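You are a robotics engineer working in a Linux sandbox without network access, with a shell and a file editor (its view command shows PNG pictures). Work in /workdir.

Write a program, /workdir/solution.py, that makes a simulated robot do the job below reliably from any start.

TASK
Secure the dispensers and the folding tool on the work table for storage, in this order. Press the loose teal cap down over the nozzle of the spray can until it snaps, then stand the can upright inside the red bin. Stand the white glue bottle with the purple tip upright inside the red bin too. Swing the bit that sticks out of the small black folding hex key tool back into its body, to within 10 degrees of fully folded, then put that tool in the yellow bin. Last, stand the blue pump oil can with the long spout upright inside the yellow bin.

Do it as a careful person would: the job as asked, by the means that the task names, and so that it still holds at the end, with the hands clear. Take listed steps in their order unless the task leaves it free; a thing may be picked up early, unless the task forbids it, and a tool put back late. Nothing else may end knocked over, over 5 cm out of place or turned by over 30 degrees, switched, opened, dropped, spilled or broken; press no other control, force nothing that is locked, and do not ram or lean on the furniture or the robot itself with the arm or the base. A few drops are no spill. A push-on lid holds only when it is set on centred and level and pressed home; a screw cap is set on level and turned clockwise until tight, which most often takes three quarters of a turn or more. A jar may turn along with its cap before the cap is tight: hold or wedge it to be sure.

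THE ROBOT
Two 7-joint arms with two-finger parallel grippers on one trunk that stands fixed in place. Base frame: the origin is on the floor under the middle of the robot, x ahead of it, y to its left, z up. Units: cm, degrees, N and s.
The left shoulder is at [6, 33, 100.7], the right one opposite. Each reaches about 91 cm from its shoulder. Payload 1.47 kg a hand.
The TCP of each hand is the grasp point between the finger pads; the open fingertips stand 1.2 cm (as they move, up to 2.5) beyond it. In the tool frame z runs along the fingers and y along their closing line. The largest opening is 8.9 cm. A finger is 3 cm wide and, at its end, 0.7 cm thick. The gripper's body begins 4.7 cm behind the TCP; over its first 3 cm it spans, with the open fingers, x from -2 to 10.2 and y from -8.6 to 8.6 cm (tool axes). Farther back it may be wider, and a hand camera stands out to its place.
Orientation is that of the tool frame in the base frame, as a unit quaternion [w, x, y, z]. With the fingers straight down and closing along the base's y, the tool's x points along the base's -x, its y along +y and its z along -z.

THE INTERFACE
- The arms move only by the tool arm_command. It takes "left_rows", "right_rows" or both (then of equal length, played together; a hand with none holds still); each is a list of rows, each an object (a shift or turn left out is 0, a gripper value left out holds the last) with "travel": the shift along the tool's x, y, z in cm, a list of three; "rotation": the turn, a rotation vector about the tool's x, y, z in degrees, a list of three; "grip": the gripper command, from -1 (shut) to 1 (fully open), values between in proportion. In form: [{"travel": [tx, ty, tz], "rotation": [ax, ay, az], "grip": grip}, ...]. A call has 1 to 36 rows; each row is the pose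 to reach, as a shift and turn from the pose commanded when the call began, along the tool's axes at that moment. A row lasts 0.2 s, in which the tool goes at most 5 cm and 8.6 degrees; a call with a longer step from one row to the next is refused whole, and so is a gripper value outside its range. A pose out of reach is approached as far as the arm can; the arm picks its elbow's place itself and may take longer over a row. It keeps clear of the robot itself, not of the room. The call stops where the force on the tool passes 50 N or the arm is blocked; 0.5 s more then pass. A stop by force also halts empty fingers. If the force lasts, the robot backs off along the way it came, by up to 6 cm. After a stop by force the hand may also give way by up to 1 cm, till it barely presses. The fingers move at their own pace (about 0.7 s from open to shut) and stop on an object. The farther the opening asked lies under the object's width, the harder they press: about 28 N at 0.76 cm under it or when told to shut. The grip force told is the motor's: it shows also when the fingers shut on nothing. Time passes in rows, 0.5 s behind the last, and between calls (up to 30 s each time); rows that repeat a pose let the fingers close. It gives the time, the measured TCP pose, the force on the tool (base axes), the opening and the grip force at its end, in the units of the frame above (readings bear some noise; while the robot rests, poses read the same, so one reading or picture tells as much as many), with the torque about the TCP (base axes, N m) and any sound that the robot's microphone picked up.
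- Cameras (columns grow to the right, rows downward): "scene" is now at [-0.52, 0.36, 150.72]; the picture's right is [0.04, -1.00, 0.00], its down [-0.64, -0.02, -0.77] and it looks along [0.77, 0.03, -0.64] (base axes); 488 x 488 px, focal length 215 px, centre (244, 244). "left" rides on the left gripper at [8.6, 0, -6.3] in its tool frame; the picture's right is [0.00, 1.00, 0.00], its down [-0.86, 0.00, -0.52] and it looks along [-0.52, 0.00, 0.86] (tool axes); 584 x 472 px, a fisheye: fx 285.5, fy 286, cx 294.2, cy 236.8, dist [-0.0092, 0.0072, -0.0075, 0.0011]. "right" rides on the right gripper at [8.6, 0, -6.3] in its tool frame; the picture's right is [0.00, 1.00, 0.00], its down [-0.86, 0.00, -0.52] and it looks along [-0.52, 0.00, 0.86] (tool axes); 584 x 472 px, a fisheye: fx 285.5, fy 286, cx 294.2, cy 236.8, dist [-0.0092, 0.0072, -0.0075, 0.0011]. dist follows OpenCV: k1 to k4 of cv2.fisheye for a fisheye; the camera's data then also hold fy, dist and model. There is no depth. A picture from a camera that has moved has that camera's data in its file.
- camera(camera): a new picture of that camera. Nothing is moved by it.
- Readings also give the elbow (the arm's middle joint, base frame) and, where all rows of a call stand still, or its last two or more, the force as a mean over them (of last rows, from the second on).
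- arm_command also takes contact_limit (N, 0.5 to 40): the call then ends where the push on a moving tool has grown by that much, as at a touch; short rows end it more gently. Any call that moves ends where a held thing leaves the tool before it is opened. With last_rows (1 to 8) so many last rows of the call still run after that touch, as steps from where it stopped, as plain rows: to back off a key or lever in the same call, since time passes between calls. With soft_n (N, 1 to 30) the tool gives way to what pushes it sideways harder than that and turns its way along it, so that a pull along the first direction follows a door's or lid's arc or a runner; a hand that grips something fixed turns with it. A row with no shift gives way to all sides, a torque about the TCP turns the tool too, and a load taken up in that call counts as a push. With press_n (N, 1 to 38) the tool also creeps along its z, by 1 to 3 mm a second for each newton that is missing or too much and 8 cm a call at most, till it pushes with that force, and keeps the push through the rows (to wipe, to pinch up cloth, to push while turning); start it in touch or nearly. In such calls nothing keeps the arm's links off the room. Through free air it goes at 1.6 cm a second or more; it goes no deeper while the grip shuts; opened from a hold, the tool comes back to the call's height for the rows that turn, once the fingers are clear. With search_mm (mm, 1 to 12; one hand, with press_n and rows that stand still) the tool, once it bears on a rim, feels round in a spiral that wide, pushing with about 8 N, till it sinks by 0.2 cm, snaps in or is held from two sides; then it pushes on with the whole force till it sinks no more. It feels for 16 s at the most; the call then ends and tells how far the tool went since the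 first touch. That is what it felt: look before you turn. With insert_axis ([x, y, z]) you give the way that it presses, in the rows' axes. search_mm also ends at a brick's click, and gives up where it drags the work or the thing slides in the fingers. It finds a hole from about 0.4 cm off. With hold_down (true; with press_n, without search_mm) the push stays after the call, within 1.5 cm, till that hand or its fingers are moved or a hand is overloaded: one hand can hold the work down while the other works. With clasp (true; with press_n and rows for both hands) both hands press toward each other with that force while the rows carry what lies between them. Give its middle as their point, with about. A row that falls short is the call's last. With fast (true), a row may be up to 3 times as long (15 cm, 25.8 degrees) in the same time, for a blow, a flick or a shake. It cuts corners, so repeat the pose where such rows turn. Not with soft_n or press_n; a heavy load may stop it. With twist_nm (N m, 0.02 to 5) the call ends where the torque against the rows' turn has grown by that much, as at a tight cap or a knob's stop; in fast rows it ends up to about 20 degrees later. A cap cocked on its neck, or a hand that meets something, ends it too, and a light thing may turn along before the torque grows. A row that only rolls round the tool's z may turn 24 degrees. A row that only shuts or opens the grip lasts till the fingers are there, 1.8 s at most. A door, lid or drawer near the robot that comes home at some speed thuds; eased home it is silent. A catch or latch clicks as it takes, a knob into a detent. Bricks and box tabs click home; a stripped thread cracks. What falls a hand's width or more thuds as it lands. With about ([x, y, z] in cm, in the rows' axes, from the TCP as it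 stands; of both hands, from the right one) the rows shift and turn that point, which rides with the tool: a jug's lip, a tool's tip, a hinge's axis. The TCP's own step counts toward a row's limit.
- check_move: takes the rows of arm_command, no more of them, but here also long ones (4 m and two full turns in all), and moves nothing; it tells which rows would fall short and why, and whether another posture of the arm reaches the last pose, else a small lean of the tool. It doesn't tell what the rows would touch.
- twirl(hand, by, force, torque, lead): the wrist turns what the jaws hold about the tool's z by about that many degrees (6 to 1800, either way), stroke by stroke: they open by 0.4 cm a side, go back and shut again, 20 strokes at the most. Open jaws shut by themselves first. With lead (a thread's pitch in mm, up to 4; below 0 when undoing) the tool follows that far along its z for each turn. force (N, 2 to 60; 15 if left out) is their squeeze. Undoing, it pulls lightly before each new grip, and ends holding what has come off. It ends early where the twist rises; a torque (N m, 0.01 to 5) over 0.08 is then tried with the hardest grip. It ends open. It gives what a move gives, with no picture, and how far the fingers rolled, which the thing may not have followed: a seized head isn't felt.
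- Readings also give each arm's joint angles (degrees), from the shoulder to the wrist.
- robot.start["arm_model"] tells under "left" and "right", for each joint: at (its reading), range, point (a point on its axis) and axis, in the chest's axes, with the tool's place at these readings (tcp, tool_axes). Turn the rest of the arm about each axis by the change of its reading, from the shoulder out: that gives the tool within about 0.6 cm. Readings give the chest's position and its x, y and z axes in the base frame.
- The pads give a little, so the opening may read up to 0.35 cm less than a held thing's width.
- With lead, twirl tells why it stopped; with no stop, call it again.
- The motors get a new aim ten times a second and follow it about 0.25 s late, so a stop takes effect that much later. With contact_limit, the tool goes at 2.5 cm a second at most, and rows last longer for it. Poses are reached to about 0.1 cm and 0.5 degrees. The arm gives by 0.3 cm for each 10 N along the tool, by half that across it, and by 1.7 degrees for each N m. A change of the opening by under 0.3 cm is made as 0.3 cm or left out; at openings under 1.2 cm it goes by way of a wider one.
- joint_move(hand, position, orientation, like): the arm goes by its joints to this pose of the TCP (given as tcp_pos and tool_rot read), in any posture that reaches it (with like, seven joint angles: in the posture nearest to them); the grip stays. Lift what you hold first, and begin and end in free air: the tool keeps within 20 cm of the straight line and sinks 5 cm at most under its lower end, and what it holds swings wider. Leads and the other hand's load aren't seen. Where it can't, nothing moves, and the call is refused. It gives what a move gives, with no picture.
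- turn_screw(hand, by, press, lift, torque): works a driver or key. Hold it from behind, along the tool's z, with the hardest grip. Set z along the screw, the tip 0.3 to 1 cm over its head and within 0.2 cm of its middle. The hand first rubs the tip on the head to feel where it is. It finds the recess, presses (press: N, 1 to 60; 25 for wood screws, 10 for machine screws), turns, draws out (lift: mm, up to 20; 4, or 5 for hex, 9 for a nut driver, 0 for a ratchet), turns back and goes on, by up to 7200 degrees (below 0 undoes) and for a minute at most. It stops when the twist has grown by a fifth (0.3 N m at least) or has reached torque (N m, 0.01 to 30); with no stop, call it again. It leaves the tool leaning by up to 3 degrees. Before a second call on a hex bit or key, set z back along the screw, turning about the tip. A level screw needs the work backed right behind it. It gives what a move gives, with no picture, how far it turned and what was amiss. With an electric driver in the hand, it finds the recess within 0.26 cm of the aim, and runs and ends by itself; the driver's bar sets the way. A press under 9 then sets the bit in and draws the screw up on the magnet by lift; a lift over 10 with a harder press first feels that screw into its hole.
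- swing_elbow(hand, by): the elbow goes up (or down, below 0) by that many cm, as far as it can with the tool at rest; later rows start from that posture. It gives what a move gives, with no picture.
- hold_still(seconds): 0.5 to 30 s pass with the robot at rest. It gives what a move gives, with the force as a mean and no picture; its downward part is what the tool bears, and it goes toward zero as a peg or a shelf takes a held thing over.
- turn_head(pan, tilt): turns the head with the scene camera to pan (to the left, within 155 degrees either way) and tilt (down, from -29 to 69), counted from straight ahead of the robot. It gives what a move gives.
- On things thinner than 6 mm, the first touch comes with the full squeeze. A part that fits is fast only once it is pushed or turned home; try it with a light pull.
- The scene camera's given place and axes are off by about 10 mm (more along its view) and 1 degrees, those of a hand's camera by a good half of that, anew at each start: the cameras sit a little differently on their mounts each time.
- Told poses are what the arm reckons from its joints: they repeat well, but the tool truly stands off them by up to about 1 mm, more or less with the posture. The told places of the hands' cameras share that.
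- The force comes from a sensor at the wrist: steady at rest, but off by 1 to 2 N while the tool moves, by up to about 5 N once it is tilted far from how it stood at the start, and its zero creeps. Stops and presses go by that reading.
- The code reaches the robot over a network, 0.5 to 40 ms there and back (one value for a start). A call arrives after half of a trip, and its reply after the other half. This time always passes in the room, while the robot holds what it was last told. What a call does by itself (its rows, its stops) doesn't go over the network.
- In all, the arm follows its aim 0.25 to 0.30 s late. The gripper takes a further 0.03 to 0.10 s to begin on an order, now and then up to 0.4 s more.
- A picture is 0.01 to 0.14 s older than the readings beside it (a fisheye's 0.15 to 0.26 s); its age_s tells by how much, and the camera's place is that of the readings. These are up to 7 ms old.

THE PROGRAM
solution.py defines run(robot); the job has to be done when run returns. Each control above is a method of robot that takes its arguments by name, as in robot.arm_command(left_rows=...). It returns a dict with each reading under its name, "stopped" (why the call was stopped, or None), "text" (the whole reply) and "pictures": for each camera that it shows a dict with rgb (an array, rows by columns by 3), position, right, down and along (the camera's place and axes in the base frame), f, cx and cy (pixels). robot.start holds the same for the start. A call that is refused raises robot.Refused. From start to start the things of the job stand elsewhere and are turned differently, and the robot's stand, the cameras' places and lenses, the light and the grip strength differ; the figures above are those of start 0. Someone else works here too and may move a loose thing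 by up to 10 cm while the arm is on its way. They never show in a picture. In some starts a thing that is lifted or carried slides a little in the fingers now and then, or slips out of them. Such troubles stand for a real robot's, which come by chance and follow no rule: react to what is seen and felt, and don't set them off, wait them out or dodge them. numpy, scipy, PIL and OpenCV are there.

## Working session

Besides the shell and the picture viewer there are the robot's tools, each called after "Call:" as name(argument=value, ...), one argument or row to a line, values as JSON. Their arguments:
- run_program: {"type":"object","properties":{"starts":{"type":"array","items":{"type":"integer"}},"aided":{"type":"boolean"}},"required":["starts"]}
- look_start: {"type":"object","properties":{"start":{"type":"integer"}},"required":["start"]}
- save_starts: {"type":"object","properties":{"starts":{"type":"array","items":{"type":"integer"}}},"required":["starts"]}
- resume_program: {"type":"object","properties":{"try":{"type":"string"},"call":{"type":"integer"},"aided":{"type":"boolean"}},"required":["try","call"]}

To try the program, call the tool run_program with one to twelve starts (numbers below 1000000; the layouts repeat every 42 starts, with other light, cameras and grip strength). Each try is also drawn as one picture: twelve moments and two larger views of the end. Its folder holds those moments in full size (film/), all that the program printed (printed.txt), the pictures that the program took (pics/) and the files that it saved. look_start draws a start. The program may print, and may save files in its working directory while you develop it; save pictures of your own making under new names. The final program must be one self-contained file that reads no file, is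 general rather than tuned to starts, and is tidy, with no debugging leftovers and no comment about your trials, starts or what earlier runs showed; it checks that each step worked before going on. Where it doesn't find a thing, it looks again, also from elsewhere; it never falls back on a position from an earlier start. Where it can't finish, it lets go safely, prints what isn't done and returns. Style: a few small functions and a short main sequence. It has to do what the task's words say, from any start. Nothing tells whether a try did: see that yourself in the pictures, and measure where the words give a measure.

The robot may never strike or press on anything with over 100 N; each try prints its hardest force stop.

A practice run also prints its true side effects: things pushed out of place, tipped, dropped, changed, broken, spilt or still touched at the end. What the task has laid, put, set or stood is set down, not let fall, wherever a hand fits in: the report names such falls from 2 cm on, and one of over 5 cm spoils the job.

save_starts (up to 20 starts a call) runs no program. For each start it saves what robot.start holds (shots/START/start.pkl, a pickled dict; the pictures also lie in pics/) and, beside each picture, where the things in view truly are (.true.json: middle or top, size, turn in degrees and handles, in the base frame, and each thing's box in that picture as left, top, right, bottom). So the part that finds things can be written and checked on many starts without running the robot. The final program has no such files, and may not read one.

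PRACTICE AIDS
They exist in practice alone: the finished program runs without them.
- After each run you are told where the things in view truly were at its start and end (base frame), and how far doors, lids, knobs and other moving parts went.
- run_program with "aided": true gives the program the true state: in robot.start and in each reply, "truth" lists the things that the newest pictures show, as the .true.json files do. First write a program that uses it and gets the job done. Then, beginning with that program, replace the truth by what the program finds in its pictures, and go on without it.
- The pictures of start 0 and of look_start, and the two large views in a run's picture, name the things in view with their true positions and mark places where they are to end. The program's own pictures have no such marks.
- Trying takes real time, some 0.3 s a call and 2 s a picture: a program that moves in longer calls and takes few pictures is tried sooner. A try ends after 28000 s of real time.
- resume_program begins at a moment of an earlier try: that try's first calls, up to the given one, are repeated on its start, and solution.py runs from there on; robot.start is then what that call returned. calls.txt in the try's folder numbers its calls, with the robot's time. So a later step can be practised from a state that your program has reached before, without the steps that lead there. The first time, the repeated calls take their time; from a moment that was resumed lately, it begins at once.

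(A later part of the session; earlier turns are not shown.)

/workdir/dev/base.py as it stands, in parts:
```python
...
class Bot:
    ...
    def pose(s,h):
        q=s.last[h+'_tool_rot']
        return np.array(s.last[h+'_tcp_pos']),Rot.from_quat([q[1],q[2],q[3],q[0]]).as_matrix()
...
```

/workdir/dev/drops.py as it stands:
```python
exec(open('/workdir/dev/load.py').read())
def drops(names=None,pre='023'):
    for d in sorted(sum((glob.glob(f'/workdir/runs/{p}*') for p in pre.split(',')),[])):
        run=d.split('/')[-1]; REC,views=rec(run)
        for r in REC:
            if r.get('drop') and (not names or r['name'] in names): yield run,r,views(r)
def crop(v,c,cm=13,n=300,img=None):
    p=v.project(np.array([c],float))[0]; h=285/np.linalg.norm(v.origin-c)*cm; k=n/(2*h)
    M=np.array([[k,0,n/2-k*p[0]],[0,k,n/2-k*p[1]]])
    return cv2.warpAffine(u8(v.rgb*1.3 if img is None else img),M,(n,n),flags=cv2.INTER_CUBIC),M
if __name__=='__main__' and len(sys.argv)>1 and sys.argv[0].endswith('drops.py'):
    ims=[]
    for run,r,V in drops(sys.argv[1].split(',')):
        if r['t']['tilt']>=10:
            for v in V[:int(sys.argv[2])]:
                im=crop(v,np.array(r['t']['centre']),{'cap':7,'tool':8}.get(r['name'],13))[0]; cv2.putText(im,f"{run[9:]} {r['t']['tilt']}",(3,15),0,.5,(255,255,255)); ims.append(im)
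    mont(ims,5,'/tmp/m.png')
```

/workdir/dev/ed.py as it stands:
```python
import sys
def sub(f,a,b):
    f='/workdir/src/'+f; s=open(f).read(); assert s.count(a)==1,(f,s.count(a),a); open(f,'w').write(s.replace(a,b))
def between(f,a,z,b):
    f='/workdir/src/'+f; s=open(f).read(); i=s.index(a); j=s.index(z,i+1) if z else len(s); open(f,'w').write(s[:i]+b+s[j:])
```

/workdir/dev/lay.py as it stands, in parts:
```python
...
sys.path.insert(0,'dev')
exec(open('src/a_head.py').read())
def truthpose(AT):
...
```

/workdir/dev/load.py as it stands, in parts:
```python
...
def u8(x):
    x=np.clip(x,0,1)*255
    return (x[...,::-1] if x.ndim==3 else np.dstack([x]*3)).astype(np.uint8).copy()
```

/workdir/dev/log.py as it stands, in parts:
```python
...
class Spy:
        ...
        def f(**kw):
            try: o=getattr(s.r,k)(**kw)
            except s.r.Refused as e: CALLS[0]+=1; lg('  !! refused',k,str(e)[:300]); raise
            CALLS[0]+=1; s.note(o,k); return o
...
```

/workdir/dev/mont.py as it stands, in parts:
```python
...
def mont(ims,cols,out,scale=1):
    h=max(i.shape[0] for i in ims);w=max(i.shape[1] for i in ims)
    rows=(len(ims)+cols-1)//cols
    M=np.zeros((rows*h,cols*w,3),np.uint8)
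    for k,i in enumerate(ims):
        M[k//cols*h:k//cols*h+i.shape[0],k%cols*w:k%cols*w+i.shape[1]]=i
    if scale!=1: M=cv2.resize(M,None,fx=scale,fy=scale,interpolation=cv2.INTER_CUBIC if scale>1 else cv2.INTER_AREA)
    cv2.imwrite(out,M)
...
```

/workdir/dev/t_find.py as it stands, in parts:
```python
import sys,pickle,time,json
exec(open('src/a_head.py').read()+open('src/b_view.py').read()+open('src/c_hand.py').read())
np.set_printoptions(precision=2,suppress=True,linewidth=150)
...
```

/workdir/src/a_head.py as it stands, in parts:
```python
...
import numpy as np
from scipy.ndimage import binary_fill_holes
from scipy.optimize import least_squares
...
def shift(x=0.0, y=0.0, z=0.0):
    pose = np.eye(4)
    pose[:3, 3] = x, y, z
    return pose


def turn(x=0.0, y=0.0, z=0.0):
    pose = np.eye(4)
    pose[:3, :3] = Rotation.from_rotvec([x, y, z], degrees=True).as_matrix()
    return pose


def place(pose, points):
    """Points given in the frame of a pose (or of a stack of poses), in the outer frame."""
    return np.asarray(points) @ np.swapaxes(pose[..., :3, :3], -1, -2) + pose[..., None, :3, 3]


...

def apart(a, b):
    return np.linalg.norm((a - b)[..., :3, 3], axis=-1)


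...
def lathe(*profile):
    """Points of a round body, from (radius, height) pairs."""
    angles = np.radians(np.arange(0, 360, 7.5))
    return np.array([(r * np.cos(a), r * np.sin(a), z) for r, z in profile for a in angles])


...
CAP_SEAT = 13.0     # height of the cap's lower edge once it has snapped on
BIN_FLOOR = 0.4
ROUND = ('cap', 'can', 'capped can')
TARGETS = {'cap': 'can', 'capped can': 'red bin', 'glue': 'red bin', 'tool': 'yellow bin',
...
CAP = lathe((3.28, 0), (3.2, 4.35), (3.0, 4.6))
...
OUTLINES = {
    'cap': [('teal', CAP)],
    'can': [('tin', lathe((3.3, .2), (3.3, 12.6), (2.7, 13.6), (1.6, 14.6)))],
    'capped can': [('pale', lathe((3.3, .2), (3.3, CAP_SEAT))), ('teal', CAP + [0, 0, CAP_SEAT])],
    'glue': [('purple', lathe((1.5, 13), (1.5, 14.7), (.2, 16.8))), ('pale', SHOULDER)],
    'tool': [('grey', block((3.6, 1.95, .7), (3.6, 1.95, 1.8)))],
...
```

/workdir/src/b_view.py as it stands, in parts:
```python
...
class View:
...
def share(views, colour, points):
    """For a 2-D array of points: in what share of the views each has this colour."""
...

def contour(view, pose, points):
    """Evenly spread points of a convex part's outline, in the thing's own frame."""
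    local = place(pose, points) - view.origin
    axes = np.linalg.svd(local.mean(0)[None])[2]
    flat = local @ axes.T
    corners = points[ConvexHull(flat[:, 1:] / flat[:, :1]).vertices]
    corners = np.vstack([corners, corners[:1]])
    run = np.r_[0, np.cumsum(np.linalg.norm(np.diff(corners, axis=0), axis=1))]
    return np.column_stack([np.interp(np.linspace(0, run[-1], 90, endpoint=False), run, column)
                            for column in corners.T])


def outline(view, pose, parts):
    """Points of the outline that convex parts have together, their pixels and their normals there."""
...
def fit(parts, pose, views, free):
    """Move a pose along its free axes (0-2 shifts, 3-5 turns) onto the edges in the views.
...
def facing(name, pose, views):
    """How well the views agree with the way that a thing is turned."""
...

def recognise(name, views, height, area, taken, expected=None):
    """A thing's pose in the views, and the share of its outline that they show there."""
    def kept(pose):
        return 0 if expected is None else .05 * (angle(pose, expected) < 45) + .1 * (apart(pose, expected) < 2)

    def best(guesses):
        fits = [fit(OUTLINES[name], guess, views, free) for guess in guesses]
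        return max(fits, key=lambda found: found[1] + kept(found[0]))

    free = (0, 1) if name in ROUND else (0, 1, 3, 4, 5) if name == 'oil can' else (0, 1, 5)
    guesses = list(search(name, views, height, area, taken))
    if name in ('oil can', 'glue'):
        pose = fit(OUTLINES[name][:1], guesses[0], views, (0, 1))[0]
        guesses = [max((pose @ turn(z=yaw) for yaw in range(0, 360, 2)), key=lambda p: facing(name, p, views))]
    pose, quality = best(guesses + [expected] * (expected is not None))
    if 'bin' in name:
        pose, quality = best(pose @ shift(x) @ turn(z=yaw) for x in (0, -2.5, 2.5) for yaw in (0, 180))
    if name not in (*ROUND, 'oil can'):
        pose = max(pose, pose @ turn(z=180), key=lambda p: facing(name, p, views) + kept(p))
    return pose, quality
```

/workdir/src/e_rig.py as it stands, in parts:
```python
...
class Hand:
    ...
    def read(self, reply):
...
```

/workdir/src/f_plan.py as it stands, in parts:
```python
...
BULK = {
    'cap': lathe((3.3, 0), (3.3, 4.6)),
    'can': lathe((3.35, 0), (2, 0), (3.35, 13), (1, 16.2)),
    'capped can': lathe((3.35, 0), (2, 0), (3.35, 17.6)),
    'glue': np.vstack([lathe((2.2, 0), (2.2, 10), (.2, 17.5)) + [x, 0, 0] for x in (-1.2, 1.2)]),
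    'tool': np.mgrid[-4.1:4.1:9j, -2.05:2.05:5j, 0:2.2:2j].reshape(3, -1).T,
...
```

View /tmp/m.png

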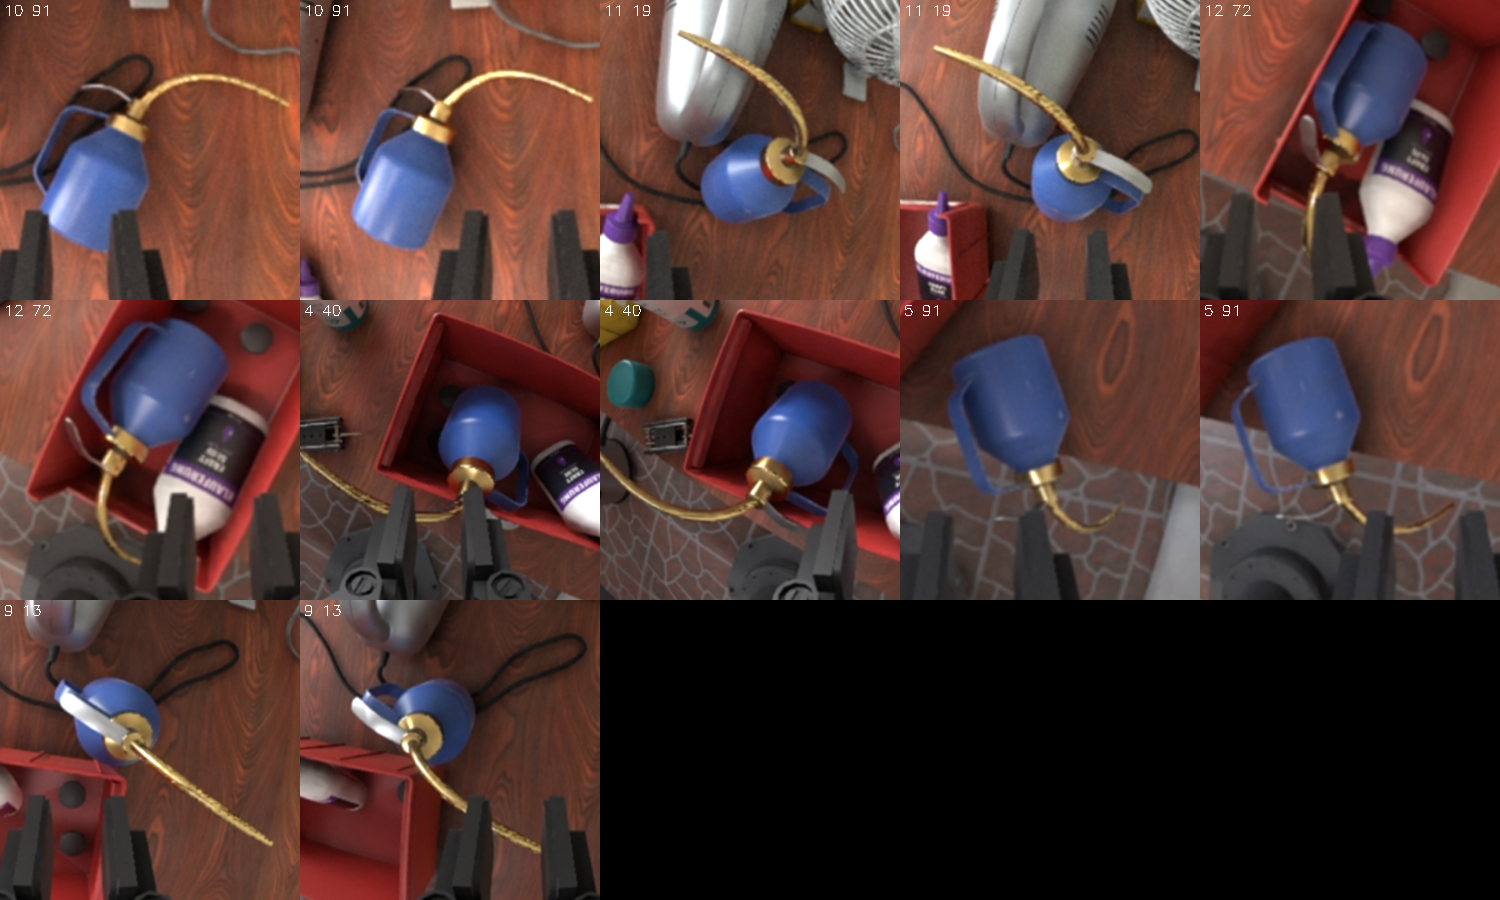

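```bash
cd /workdir; cp -r src /tmp/src_023; cat > /tmp/e.py <<'E'
exec(open('/workdir/dev/ed.py').read())
sub('a_head.py','''def apart(a, b):''','''def lean_of(pose):
    return np.degrees(np.arccos(np.clip(pose[..., 2, 2], -1, 1)))


def apart(a, b):''')
sub('a_head.py',"""    'capped can': [('pale', lathe((3.3, .2), (3.3, CAP_SEAT))), ('teal', CAP + [0, 0, CAP_SEAT])],""",
"""    'capped can': [('teal', CAP + [0, 0, CAP_SEAT]), ('pale', lathe((3.3, .2), (3.3, CAP_SEAT)))],""")
sub('a_head.py',"from scipy.ndimage import binary_fill_holes","from scipy.ndimage import binary_fill_holes, gaussian_filter")
sub('b_view.py','''def contour(view, pose, points):''','''def blobs(views, colour, radius, height, area):
    """The middles of the blobs of a colour and size over an area, the plainest first."""
    points = np.moveaxis(np.mgrid[area[0]:area[1], area[2]:area[3], height + 1:height + 19], 0, -1)
    own = share(views, colour, points.reshape(len(points), -1, 3)).reshape(points.shape[:3]) ** 3
    scores = gaussian_filter(own, radius / 2) - gaussian_filter(own, radius)
    for _ in range(3):
        middle = points.reshape(-1, 3)[np.argmax(scores)]
        scores[np.linalg.norm(points - middle, axis=3) < 6] = -1
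        yield middle


def search_fallen(name, views, height, area):
    """Leaning or lying poses in which a thing's parts cover their colours, found by random trials."""
    def score(poses):
        own = np.mean([share(views, tint, place(poses, points)).mean(1) for tint, points in parts], 0)
        bulk = place(poses, dice.choice(BULK[name], 60))
        return own - share(views, 'wood', bulk).mean(1) - abs(bulk[..., 2].min(1) - height) / 20

    dice, (colour, first) = np.random.default_rng(0), OUTLINES[name][0]
    parts = [(tint, .9 * dice.choice(points, 40) + .1 * points.mean(0)) for tint, points in OUTLINES[name]]
    for middle in blobs(views, colour, np.ptp(first, axis=0).mean() / 2, height, area):
        poses, centred = shift(*middle)[None], shift(*-first.mean(0))
        for reach, swing in (.5, 150), (.7, 30), (.5, 12), (.3, 6), (.2, 3):
            steps = np.tile(np.eye(4), (3000, 1, 1))
            steps[:, :3, 3] = dice.normal(0, reach, (3000, 3))
            steps[:, :3, :3] = Rotation.from_rotvec(dice.normal(0, swing, (3000, 3)), degrees=True).as_matrix()
            poses = dice.choice(poses, 3000) @ steps
            poses = poses[np.argsort(-score(poses @ centred))[:30]]
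        yield poses[0] @ centred


def contour(view, pose, points):''')
E
python /tmp/e.py; cat > dev/t_fall.py <<'E'
exec(open('/workdir/dev/drops.py').read().split("if __name__")[0])
MID={'glue':(0,0,8.75),'oil can':(-2.9,0,9.3),'capped can':(0,0,8.1),'cap':(0,0,2.3),'tool':(0,0,1.1)}
ims=[]
for run,r,V in drops(sys.argv[1].split(','),*sys.argv[2:3]):
    t=r['t']; n=r['name']; c=np.array(t['centre']); H=r['height']
    if t['tilt']<10 and len(sys.argv)<4: continue
    area=(c[0]-17,c[0]+13,c[1]-12,c[1]+18); t0=time.time()
    up,qu=recognise(n,V,H,area,[]); t1=time.time()
    free=(0,1,2,3,4) if n in ROUND else range(6)
    F=[fit(OUTLINES[n],g,V,free) for g in search_fallen(n,V,H,area)]
    p,q=max(F,key=lambda f:f[1]); e=place(p,[MID[n]])[0]-c
    print(run[4:],n,'tilt',t['tilt'],f'| up q {qu:.2f} | q {q:.2f} lean {lean_of(p):.0f} err {e} low {place(p,BULK[n])[:,2].min()-H:.1f}',np.array([f[1] for f in F]),f'{time.time()-t1:.1f}s')
    for v in V[:1]:
        im,M=crop(v,c,{'cap':7,'tool':8}.get(n,13))
        for col in dict(OUTLINES[n]):
            for x in outline(v,p,[pp for tt,pp in OUTLINES[n] if tt==col])[1]: cv2.circle(im,tuple(int(k) for k in M@[*x,1]),1,(0,255,0),-1)
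        cv2.putText(im,f"{run[9:]} {t['tilt']} q{q:.2f}",(3,15),0,.5,(255,255,255)); ims.append(im)
mont(ims,5,'/tmp/m.png')
E
python dev/t_fall.py "glue,oil can,capped can,cap,tool"
```

```text
start10 glue tilt 46 | up q 0.37 | q 0.79 lean 50 err [-0.2   0.01  0.05] low -0.3 [0.78 0.79 0.67] 0.8s
start10 oil can tilt 91 | up q 0.26 | q 0.66 lean 92 err [-0.21 -0.05 -0.09] low -0.5 [0.66 0.66 0.19] 1.2s
start10 cap tilt 29 | up q 0.21 | q 0.59 lean 42 err [-0.15 -0.04 -0.49] low 10.6 [0.59 0.3  0.41] 0.6s
start11 glue tilt 65 | up q 0.21 | q 0.81 lean 65 err [0.03 0.3  0.52] low 0.2 [0.81 0.41 0.63] 0.8s
start11 oil can tilt 19 | up q 0.30 | q 0.75 lean 18 err [0.03 0.19 0.12] low -0.2 [0.3  0.75 0.37] 1.2s
start11 tool tilt 90 | up q 0.45 | q 0.64 lean 59 err [-0.08  0.59  2.16] low 1.3 [0.34 0.64 0.52] 0.6s
start12 oil can tilt 72 | up q 0.23 | q 0.43 lean 51 err [ 1.53  0.71 -1.25] low -3.5 [0.43 0.22 0.14] 1.1s
start3 glue tilt 90 | up q 0.15 | q 0.72 lean 88 err [-0.08 -0.42 -0.58] low -1.2 [0.72 0.17 0.7 ] 0.8s
start3 tool tilt 78 | up q 0.47 | q 0.81 lean 103 err [-0.42 -0.16  1.55] low 1.7 [0.23 0.81 0.2 ] 0.6s
start3 capped can tilt 90 | up q 0.18 | q 0.69 lean 89 err [ 0.06 -0.01 -0.21] low -0.1 [0.69 0.69 0.23] 0.8s
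start4 glue tilt 30 | up q 0.48 | q 0.62 lean 42 err [0.21 0.83 0.72] low 0.9 [0.62 0.33 0.4 ] 0.9s
start4 oil can tilt 40 | up q 0.29 | q 0.55 lean 67 err [ 0.06 -0.46 -1.65] low -1.2 [0.55 0.43 0.41] 1.2s
start5 glue tilt 60 | up q 0.22 | q 0.79 lean 64 err [ 0.03 -0.2   0.11] low 0.1 [0.79 0.61 0.43] 0.9s
start5 oil can tilt 91 | up q 0.21 | q 0.48 lean 84 err [-0.53  0.64  6.27] low -2.1 [0.48 0.21 0.19] 1.2s
start5 cap tilt 29 | up q 0.32 | q 0.65 lean 26 err [-0.19  0.25 -1.2 ] low 10.5 [0.65 0.53 0.53] 0.6s
start8 glue tilt 88 | up q 0.10 | q 0.78 lean 85 err [0.27 0.11 0.05] low -0.2 [0.78 0.78 0.49] 0.8s
start8 tool tilt 179 | up q 0.88 | q 0.70 lean 104 err [12.51 -4.39  3.11] low -0.2 [0.61 0.7  0.2 ] 0.5s
start8 cap tilt 90 | up q 0.73 | q 0.90 lean 91 err [-0.06 -0.01  0.03] low -0.2 [0.9  0.62 0.28] 0.5s
start9 glue tilt 21 | up q 0.47 | q 0.77 lean 21 err [0.17 0.04 0.19] low 0.4 [0.77 0.77 0.41] 0.8s
start9 oil can tilt 13 | up q 0.65 | q 0.71 lean 14 err [ 0.13 -0.07 -0.28] low -0.4 [0.64 0.71 0.41] 1.2s
start9 capped can tilt 90 | up q 0.28 | q 0.33 lean 92 err [ -5.71 -11.16   0.18] low -0.3 [0.28 0.33 0.23] 0.8s
```

View /tmp/m.png

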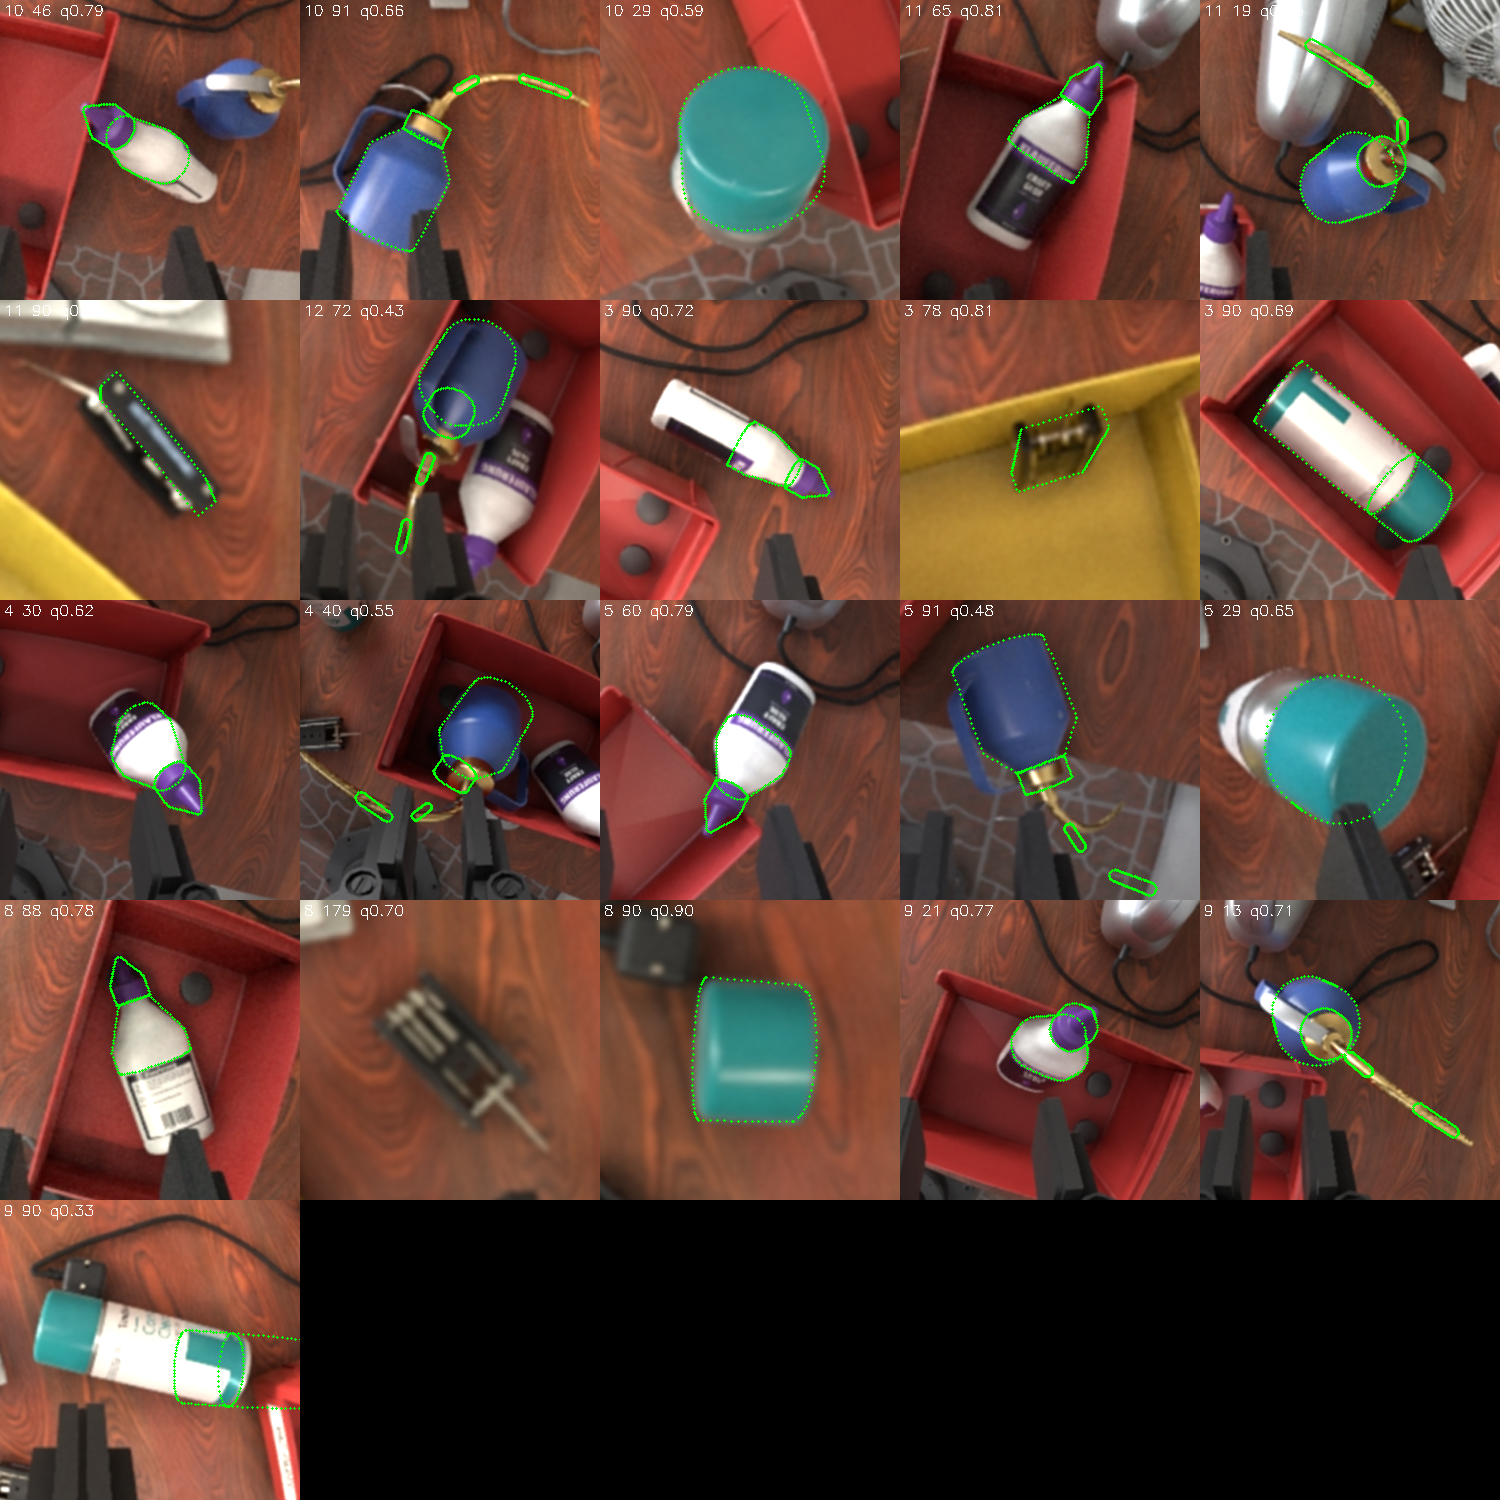

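```bash
cd /workdir; cat > /tmp/l.py <<'E'
exec(open('/workdir/dev/drops.py').read().split("if __name__")[0])
ims=[]
for run,r,V in drops():
    if (run[9:],r['name']) in (('9','capped can'),('12','oil can'),('5','oil can')) and r['t']['tilt']>20:
        col={'capped can':'teal','oil can':'brass'}[r['name']]
        for v in V:
            ims+=[cv2.resize(u8(v.rgb*(.5+.8*v.seen[...,None])),(400,323)),cv2.resize(u8(v.masks[col]+.3*v.masks['blue']),(400,323))]
mont(ims,4,'/tmp/m.png')
E
python /tmp/l.py
```

```text
(no output)
```

View /tmp/m.png

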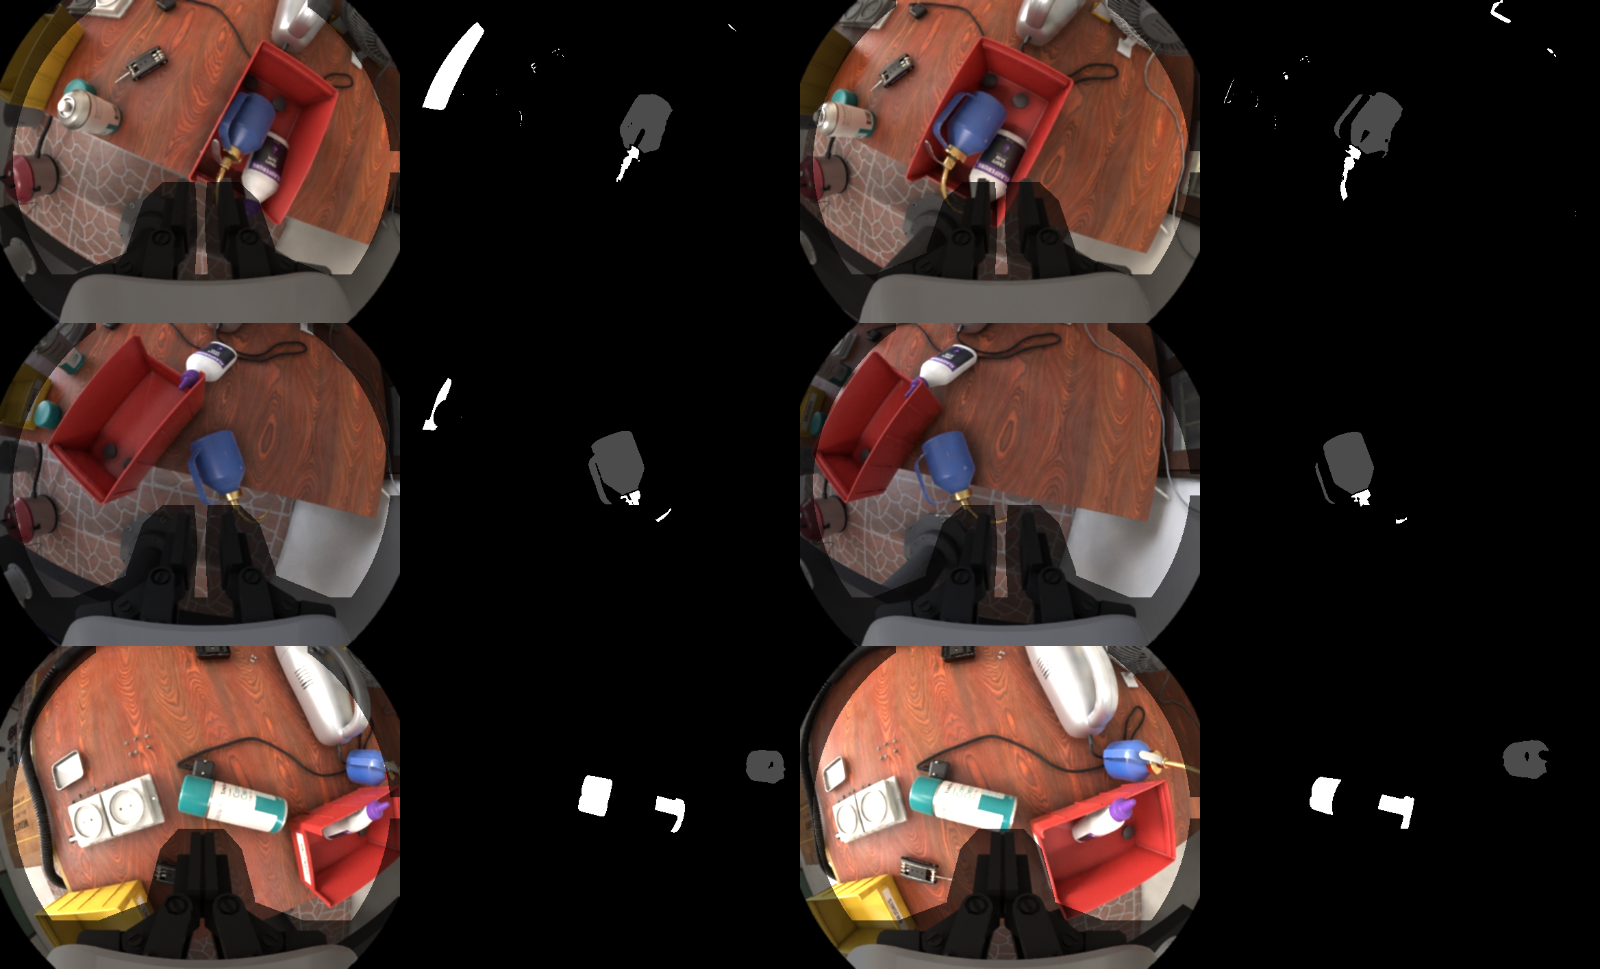

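```bash
cd /workdir; cat > /tmp/l.py <<'E'
exec(open('/workdir/dev/drops.py').read().split("if __name__")[0])
for run,r,V in drops(['capped can']):
    if run[9:] in '39' and r['t']['tilt']>20:
        c=np.array(r['t']['centre']); H=r['height']; area=(c[0]-17,c[0]+13,c[1]-12,c[1]+18)
        print(c,r['truth']['cap']['centre'],list(blobs(V,'teal',2.9,H,area)))
        for g in search_fallen('capped can',V,H,area): print(place(g,[(0,0,0),(0,0,15.3)]).ravel(),fit(OUTLINES['capped can'],g,V,range(5))[1])
E
python /tmp/l.py
```

```text
[59.2 -8.7 75.2] [57.5, -15.7, 75.2] [array([ 58.2 , -15.7 ,  77.58]), array([ 58.2 , -15.7 ,  83.58]), array([62.2 , -2.7 , 77.58])]
[ 60.15  -0.29  77.34  57.73 -15.28  75.44] 0.6925287356321839
[ 60.5   -0.98  74.64  59.09 -15.06  80.46] 0.6867816091954023
[50.31 -4.18 85.72 61.64 -4.26 75.44] 0.23142857142857143
[72.2 11.5 74.8] [75.9, 17.7, 74.8] [array([76.2 , 17.5 , 77.56]), array([70.2 ,  6.5 , 76.56]), array([74.2 , 20.5 , 72.56])]
[77.76 35.92 74.79 76.36 20.69 75.4 ] 0.28421052631578947
[63.13 -6.66 76.15 69.46  7.23 75.08] 0.3254437869822485
[77.28 36.16 77.53 76.31 21.17 74.63] 0.23157894736842105
```

```bash
cd /workdir; cat > /tmp/e.py <<'E'
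exec(open('/workdir/dev/ed.py').read())
between('b_view.py','def search_fallen(','def contour(','''def search_fallen(name, views, height, area):
    """Leaning or lying poses in which a thing's parts cover their colours, found by random trials."""
    def within(points):
        mix = dice.random((60, 1))
        return mix * dice.choice(points, 60) + (1 - mix) * dice.choice(points, 60)

    def score(poses):
        own = np.mean([share(views, tint, place(poses, points)).mean(1) for tint, points in parts], 0)
        lowest = place(poses, BULK[name][::3])[..., 2].min(1)
        return own - share(views, 'wood', place(poses, bulk)).mean(1) - abs(lowest - height) / 20

    dice, (colour, first) = np.random.default_rng(0), OUTLINES[name][0]
    parts, bulk = [(tint, within(points)) for tint, points in OUTLINES[name]], within(BULK[name])
    for middle in blobs(views, colour, np.ptp(first, axis=0).mean() / 2, height, area):
        poses, centred = shift(*middle)[None], shift(*-first.mean(0))
        for reach, swing in (.7, 150), (.8, 30), (.6, 15), (.4, 8), (.2, 4):
            steps = np.tile(np.eye(4), (4000, 1, 1))
            steps[:, :3, 3] = dice.normal(0, reach, (4000, 3))
            steps[:, :3, :3] = Rotation.from_rotvec(dice.normal(0, swing, (4000, 3)), degrees=True).as_matrix()
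            poses = dice.choice(poses, 4000) @ steps
            poses = poses[np.argsort(-score(poses @ centred))[:40]]
        yield poses[0] @ centred


''')
open('/workdir/src/b_view.py','a').write('''

def recognise_fallen(name, views, height, area):
    """The same for a thing that may lean or lie."""
    free, fits = range(5 if name in ROUND else 6), []
    for guess in search_fallen(name, views, height, area):
        fits.append(fit(OUTLINES[name], guess, views, free))
        if name == 'oil can':
            guess = rolled(name, fit(OUTLINES[name][:2], guess, views, range(5))[0], views)
        else:
            guess = fits[-1][0]
        fits.append(fit(OUTLINES[name], guess, views, free))
    return max(fits, key=lambda found: found[1])
''')
sub('b_view.py','''def recognise(name, views''','''def rolled(name, pose, views):
    """A pose turned about its own axis to where it suits the views best."""
    return max((pose @ turn(z=yaw) for yaw in range(0, 360, 2)), key=lambda trial: facing(name, trial, views))


def recognise(name, views''')
sub('b_view.py','''        pose = fit(OUTLINES[name][:1], guesses[0], views, (0, 1))[0]
        guesses = [max((pose @ turn(z=yaw) for yaw in range(0, 360, 2)), key=lambda p: facing(name, p, views))]
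''','''        guesses = [rolled(name, fit(OUTLINES[name][:1], guesses[0], views, (0, 1))[0], views)]
''')
E
python /tmp/e.py; sed -i 's/F=\[fit.*/F=[recognise_fallen(n,V,H,area)]/' dev/t_fall.py; python dev/t_fall.py "glue,oil can,capped can,cap" 023 all
```

```text
start10 glue tilt 46 | up q 0.37 | q 0.79 lean 50 err [-0.2   0.01  0.01] low -0.3 [0.79] 1.6s
start10 oil can tilt 91 | up q 0.26 | q 0.67 lean 93 err [-0.21 -0.06 -0.11] low -0.5 [0.67] 2.5s
start10 cap tilt 0 | up q 0.84 | q 0.90 lean 9 err [-0.12  0.21  0.08] low -0.6 [0.9] 1.1s
start10 cap tilt 29 | up q 0.21 | q 0.83 lean 25 err [-0.05  0.06  0.08] low 11.6 [0.83] 1.0s
start11 glue tilt 65 | up q 0.21 | q 0.78 lean 66 err [-0.06  0.24  0.69] low 0.8 [0.78] 1.5s
start11 oil can tilt 0 | up q 0.80 | q 0.83 lean 1 err [-0.12  0.04 -0.06] low -0.4 [0.83] 2.2s
start11 oil can tilt 19 | up q 0.30 | q 0.76 lean 18 err [0.03 0.2  0.13] low -0.2 [0.76] 2.3s
start11 capped can tilt 0 | up q 0.78 | q 0.41 lean 67 err [-6.68 -0.19  2.91] low 4.6 [0.41] 1.6s
start11 capped can tilt 0 | up q 0.75 | q 0.76 lean 0 err [ 0.11  0.14 -0.11] low -0.3 [0.76] 1.5s
start12 glue tilt 0 | up q 0.82 | q 0.86 lean 0 err [-0.1   0.17  0.47] low 0.7 [0.86] 1.4s
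start12 glue tilt 0 | up q 0.79 | q 0.87 lean 0 err [-0.03  0.18  0.46] low 0.7 [0.87] 1.5s
start12 oil can tilt 0 | up q 0.76 | q 0.78 lean 1 err [-0.1   0.08  0.18] low 0.1 [0.78] 2.2s
start12 oil can tilt 72 | up q 0.23 | q 0.44 lean 83 err [ 0.51  1.77 -1.79] low -5.0 [0.44] 2.4s
start12 cap tilt 0 | up q 0.17 | q 0.66 lean 25 err [-0.09 -0.2   0.5 ] low 12.3 [0.66] 1.0s
start12 cap tilt 0 | up q 0.17 | q 0.81 lean 0 err [-0.07  0.04 -0.12] low 12.9 [0.81] 1.1s
start12 capped can tilt 0 | up q 0.76 | q 0.50 lean 40 err [-4.11  3.63  0.64] low 0.3 [0.5] 1.6s
start12 capped can tilt 0 | up q 0.79 | q 0.79 lean 0 err [-0.1   0.06 -0.15] low -0.2 [0.79] 1.6s
start3 glue tilt 90 | up q 0.15 | q 0.70 lean 89 err [-0.09 -0.4  -0.5 ] low -1.0 [0.7] 1.4s
start3 cap tilt 0 | up q 0.82 | q 0.90 lean 172 err [-0.2   0.24 -0.88] low -1.4 [0.9] 0.9s
start3 cap tilt 0 | up q 0.90 | q 0.87 lean 1 err [-0.1  -0.05 -0.05] low -0.2 [0.87] 0.9s
start3 capped can tilt 90 | up q 0.18 | q 0.70 lean 89 err [ 0.05 -0.01 -0.22] low -0.1 [0.7] 1.3s
start4 glue tilt 30 | up q 0.48 | q 0.76 lean 31 err [-0.07  0.01  0.24] low 0.3 [0.76] 1.6s
start4 oil can tilt 0 | up q 0.75 | q 0.79 lean 1 err [-0.    0.15 -0.13] low -0.3 [0.79] 2.4s
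start4 oil can tilt 40 | up q 0.29 | q 0.55 lean 65 err [ 0.33 -0.41 -0.55] low 0.5 [0.55] 2.4s
start4 capped can tilt 0 | up q 0.77 | q 0.33 lean 73 err [5.34 4.85 3.22] low 5.6 [0.33] 1.5s
start4 capped can tilt 0 | up q 0.79 | q 0.79 lean 0 err [-0.02  0.12 -0.12] low -0.3 [0.79] 1.4s
start5 glue tilt 0 | up q 0.80 | q 0.78 lean 1 err [ 0.13 -0.25  0.02] low -0.1 [0.78] 1.4s
start5 glue tilt 60 | up q 0.22 | q 0.82 lean 64 err [ 0.04 -0.2   0.11] low 0.2 [0.82] 1.5s
start5 oil can tilt 0 | up q 0.66 | q 0.62 lean 112 err [ 0.3  -2.29 -2.55] low 1.5 [0.62] 2.4s
start5 oil can tilt 91 | up q 0.21 | q 0.63 lean 88 err [-0.26  0.01 -0.1 ] low -5.2 [0.63] 2.3s
start5 cap tilt 29 | up q 0.32 | q 0.61 lean 64 err [-0.06 -0.08 -0.36] low 10.9 [0.61] 0.9s
start8 glue tilt 88 | up q 0.10 | q 0.78 lean 85 err [0.27 0.11 0.07] low -0.2 [0.78] 1.6s
start8 cap tilt 90 | up q 0.73 | q 0.90 lean 91 err [-0.07 -0.01  0.03] low -0.2 [0.9] 1.0s
start9 glue tilt 21 | up q 0.47 | q 0.78 lean 21 err [0.18 0.04 0.18] low 0.3 [0.78] 1.6s
start9 oil can tilt 13 | up q 0.65 | q 0.71 lean 14 err [ 0.13 -0.07 -0.29] low -0.4 [0.71] 2.5s
start9 capped can tilt 90 | up q 0.28 | q 0.56 lean 87 err [ 0.86  1.56 -0.21] low -0.8 [0.56] 1.4s
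```

```bash
cd /workdir; cat > /tmp/e.py <<'E'
exec(open('/workdir/dev/ed.py').read())
between('b_view.py','def search_fallen(','def contour(','''def scatter(points, dice, count=70):
    """Random points just under the surface of a convex part."""
    faces = points[ConvexHull(points).simplices]
    sizes = np.linalg.norm(np.cross(faces[:, 1] - faces[:, 0], faces[:, 2] - faces[:, 0]), axis=1)
    chosen = dice.choice(faces, count, p=sizes / sizes.sum()) * dice.dirichlet([1, 1, 1], count)[..., None]
    return .95 * chosen.sum(1) + .05 * points.mean(0)


def search_fallen(name, views, height, area):
    """Leaning or lying poses in which a thing's parts cover their colours, found by random trials."""
    def score(poses):
        own = [share(views, tint, place(poses, points)).mean(1) for tint, points in parts]
        lowest = place(poses, foot)[..., 2].min(1)
        return np.mean(own, 0) - share(views, 'wood', place(poses, foot)).mean(1) / 3 - abs(lowest - height) / 15

    dice, (colour, first), foot = np.random.default_rng(0), OUTLINES[name][0], BULK[name][:48:3]
    parts = [(tint, scatter(points, dice)) for tint, points in OUTLINES[name]]
    for middle in 2 * list(blobs(views, colour, np.ptp(first, axis=0).mean() / 2, height, area)):
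        poses, centred = shift(*middle)[None], shift(*-first.mean(0))
        for reach, swing in (.8, 150), (.9, 30), (.7, 15), (.5, 8), (.3, 4), (.2, 2):
            steps = np.tile(np.eye(4), (3000, 1, 1))
            steps[:, :3, 3] = dice.normal(0, reach, (3000, 3))
            steps[:, :3, :3] = Rotation.from_rotvec(dice.normal(0, swing, (3000, 3)), degrees=True).as_matrix()
            poses = dice.choice(poses, 3000) @ steps
            poses = poses[np.argsort(-score(poses @ centred))[:40]]
        yield poses[0] @ centred


''')
E
python /tmp/e.py; python dev/t_fall.py "glue,oil can,capped can,cap" 023 all
```

```text
start10 glue tilt 46 | up q 0.37 | q 0.79 lean 50 err [-0.2   0.02 -0.  ] low -0.4 [0.79] 2.5s
start10 oil can tilt 91 | up q 0.26 | q 0.69 lean 93 err [-0.2  -0.06 -0.13] low -0.5 [0.69] 4.7s
start10 cap tilt 0 | up q 0.84 | q 0.90 lean 4 err [-0.03  0.12  0.07] low -0.4 [0.9] 1.4s
start10 cap tilt 29 | up q 0.21 | q 0.81 lean 27 err [-0.    0.05  0.22] low 11.7 [0.81] 1.4s
start11 glue tilt 65 | up q 0.21 | q 0.81 lean 68 err [-0.08  0.33  0.7 ] low 0.9 [0.81] 2.3s
start11 oil can tilt 0 | up q 0.80 | q 0.82 lean 1 err [-0.11  0.06  0.01] low -0.3 [0.82] 3.8s
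start11 oil can tilt 19 | up q 0.30 | q 0.77 lean 18 err [0.04 0.21 0.13] low -0.2 [0.77] 3.9s
start11 capped can tilt 0 | up q 0.78 | q 0.40 lean 59 err [-6.4   0.75  1.5 ] low 2.4 [0.4] 2.4s
start11 capped can tilt 0 | up q 0.75 | q 0.77 lean 0 err [ 0.11  0.15 -0.1 ] low -0.3 [0.77] 2.6s
start12 glue tilt 0 | up q 0.82 | q 0.86 lean 0 err [-0.1   0.16  0.47] low 0.7 [0.86] 2.3s
start12 glue tilt 0 | up q 0.79 | q 0.87 lean 0 err [-0.03  0.18  0.46] low 0.7 [0.87] 2.4s
start12 oil can tilt 0 | up q 0.76 | q 0.78 lean 1 err [-0.08  0.08  0.16] low 0.1 [0.78] 4.1s
start12 oil can tilt 72 | up q 0.23 | q 0.56 lean 71 err [2.36 0.17 2.8 ] low -3.3 [0.56] 4.3s
start12 cap tilt 0 | up q 0.17 | q 0.82 lean 0 err [-0.02  0.07 -0.11] low 12.9 [0.82] 1.4s
start12 cap tilt 0 | up q 0.17 | q 0.81 lean 0 err [-0.08  0.04 -0.12] low 12.9 [0.81] 1.5s
start12 capped can tilt 0 | up q 0.76 | q 0.49 lean 40 err [-4.14  3.59  0.58] low 0.3 [0.49] 2.5s
start12 capped can tilt 0 | up q 0.79 | q 0.80 lean 0 err [-0.08  0.06 -0.14] low -0.2 [0.8] 2.5s
start3 glue tilt 90 | up q 0.15 | q 0.74 lean 86 err [-0.09 -0.45 -0.28] low -1.1 [0.74] 2.3s
start3 cap tilt 0 | up q 0.82 | q 0.90 lean 7 err [-0.17  0.13 -0.26] low -0.7 [0.9] 1.2s
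start3 cap tilt 0 | up q 0.90 | q 0.90 lean 1 err [-0.1  -0.06 -0.06] low -0.2 [0.9] 1.4s
start3 capped can tilt 90 | up q 0.18 | q 0.70 lean 89 err [ 0.05 -0.02 -0.2 ] low -0.1 [0.7] 2.1s
start4 glue tilt 30 | up q 0.48 | q 0.76 lean 31 err [-0.07  0.01  0.25] low 0.3 [0.76] 2.1s
start4 oil can tilt 0 | up q 0.75 | q 0.77 lean 1 err [ 0.    0.15 -0.11] low -0.3 [0.77] 4.1s
start4 oil can tilt 40 | up q 0.29 | q 0.64 lean 34 err [-0.92  0.31 -0.01] low 0.8 [0.64] 4.4s
start4 capped can tilt 0 | up q 0.77 | q 0.30 lean 73 err [5.3  4.82 3.35] low 5.7 [0.3] 2.4s
start4 capped can tilt 0 | up q 0.79 | q 0.33 lean 73 err [4.92 5.11 3.99] low 6.4 [0.33] 2.4s
start5 glue tilt 0 | up q 0.80 | q 0.78 lean 1 err [ 0.13 -0.25  0.03] low -0.1 [0.78] 2.2s
start5 glue tilt 60 | up q 0.22 | q 0.83 lean 64 err [ 0.04 -0.23  0.14] low 0.2 [0.83] 2.7s
start5 oil can tilt 0 | up q 0.66 | q 0.67 lean 1 err [ 0.06 -0.38 -0.31] low -0.3 [0.67] 4.4s
start5 oil can tilt 91 | up q 0.21 | q 0.63 lean 88 err [-0.23 -0.03 -0.06] low -5.2 [0.63] 4.1s
start5 cap tilt 29 | up q 0.32 | q 0.89 lean 30 err [-0.23  0.08 -0.26] low 11.3 [0.89] 1.3s
start8 glue tilt 88 | up q 0.10 | q 0.77 lean 86 err [0.26 0.1  0.09] low -0.1 [0.77] 2.2s
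start8 cap tilt 90 | up q 0.73 | q 0.90 lean 91 err [-0.07 -0.01  0.02] low -0.2 [0.9] 1.2s
start9 glue tilt 21 | up q 0.47 | q 0.78 lean 21 err [0.17 0.04 0.17] low 0.3 [0.78] 2.2s
start9 oil can tilt 13 | up q 0.65 | q 0.71 lean 14 err [ 0.13 -0.07 -0.29] low -0.4 [0.71] 3.9s
start9 capped can tilt 90 | up q 0.28 | q 0.56 lean 87 err [ 0.88  1.56 -0.21] low -0.7 [0.56] 2.3s
```

```bash
cd /workdir; sed -i "s/        return np.mean(own, 0) - share/        return own[0] + np.mean(own, 0) - share/" src/b_view.py; python dev/t_fall.py "oil can,capped can,glue" 023 all | grep -v 'glue tilt 0\|oil can tilt 0'
```

```text
start10 glue tilt 46 | up q 0.37 | q 0.80 lean 50 err [-0.2   0.01  0.03] low -0.3 [0.8] 2.4s
start10 oil can tilt 91 | up q 0.26 | q 0.70 lean 94 err [-0.12 -0.41  0.46] low 0.4 [0.7] 4.7s
start11 glue tilt 65 | up q 0.21 | q 0.81 lean 67 err [-0.06  0.35  0.69] low 0.7 [0.81] 2.5s
start11 oil can tilt 19 | up q 0.30 | q 0.76 lean 18 err [0.04 0.21 0.13] low -0.2 [0.76] 4.5s
start11 capped can tilt 0 | up q 0.78 | q 0.42 lean 28 err [-3.11  0.31  1.36] low 0.5 [0.42] 2.9s
start11 capped can tilt 0 | up q 0.75 | q 0.77 lean 0 err [ 0.11  0.15 -0.09] low -0.3 [0.77] 2.5s
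start12 oil can tilt 72 | up q 0.23 | q 0.58 lean 78 err [ 0.94 -0.46  3.44] low -0.7 [0.58] 4.9s
start12 capped can tilt 0 | up q 0.76 | q 0.76 lean 0 err [-0.12  0.09 -0.07] low -0.1 [0.76] 2.6s
start12 capped can tilt 0 | up q 0.79 | q 0.79 lean 0 err [-0.1   0.06 -0.15] low -0.2 [0.79] 2.8s
start3 glue tilt 90 | up q 0.15 | q 0.74 lean 87 err [-0.1  -0.44 -0.35] low -1.1 [0.74] 2.5s
start3 capped can tilt 90 | up q 0.18 | q 0.70 lean 89 err [ 0.06 -0.01 -0.2 ] low -0.1 [0.7] 2.2s
start4 glue tilt 30 | up q 0.48 | q 0.76 lean 31 err [-0.07  0.01  0.24] low 0.3 [0.76] 2.3s
start4 oil can tilt 40 | up q 0.29 | q 0.63 lean 35 err [-0.93  0.29 -0.27] low 0.6 [0.63] 4.3s
start4 capped can tilt 0 | up q 0.77 | q 0.33 lean 73 err [5.3  4.85 3.29] low 5.7 [0.33] 2.4s
start4 capped can tilt 0 | up q 0.79 | q 0.80 lean 0 err [-0.03  0.11 -0.13] low -0.3 [0.8] 2.5s
start5 glue tilt 60 | up q 0.22 | q 0.83 lean 63 err [ 0.03 -0.2   0.11] low 0.2 [0.83] 2.5s
start5 oil can tilt 91 | up q 0.21 | q 0.60 lean 84 err [-0.86 -0.04  1.17] low -3.8 [0.6] 4.1s
start8 glue tilt 88 | up q 0.10 | q 0.78 lean 86 err [0.26 0.12 0.08] low -0.1 [0.78] 2.3s
start9 glue tilt 21 | up q 0.47 | q 0.78 lean 21 err [0.17 0.04 0.18] low 0.3 [0.78] 2.3s
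start9 oil can tilt 13 | up q 0.65 | q 0.71 lean 14 err [ 0.13 -0.07 -0.28] low -0.4 [0.71] 4.1s
start9 capped can tilt 90 | up q 0.28 | q 0.79 lean 91 err [-0.03  0.03  0.05] low -0.3 [0.79] 2.3s
```

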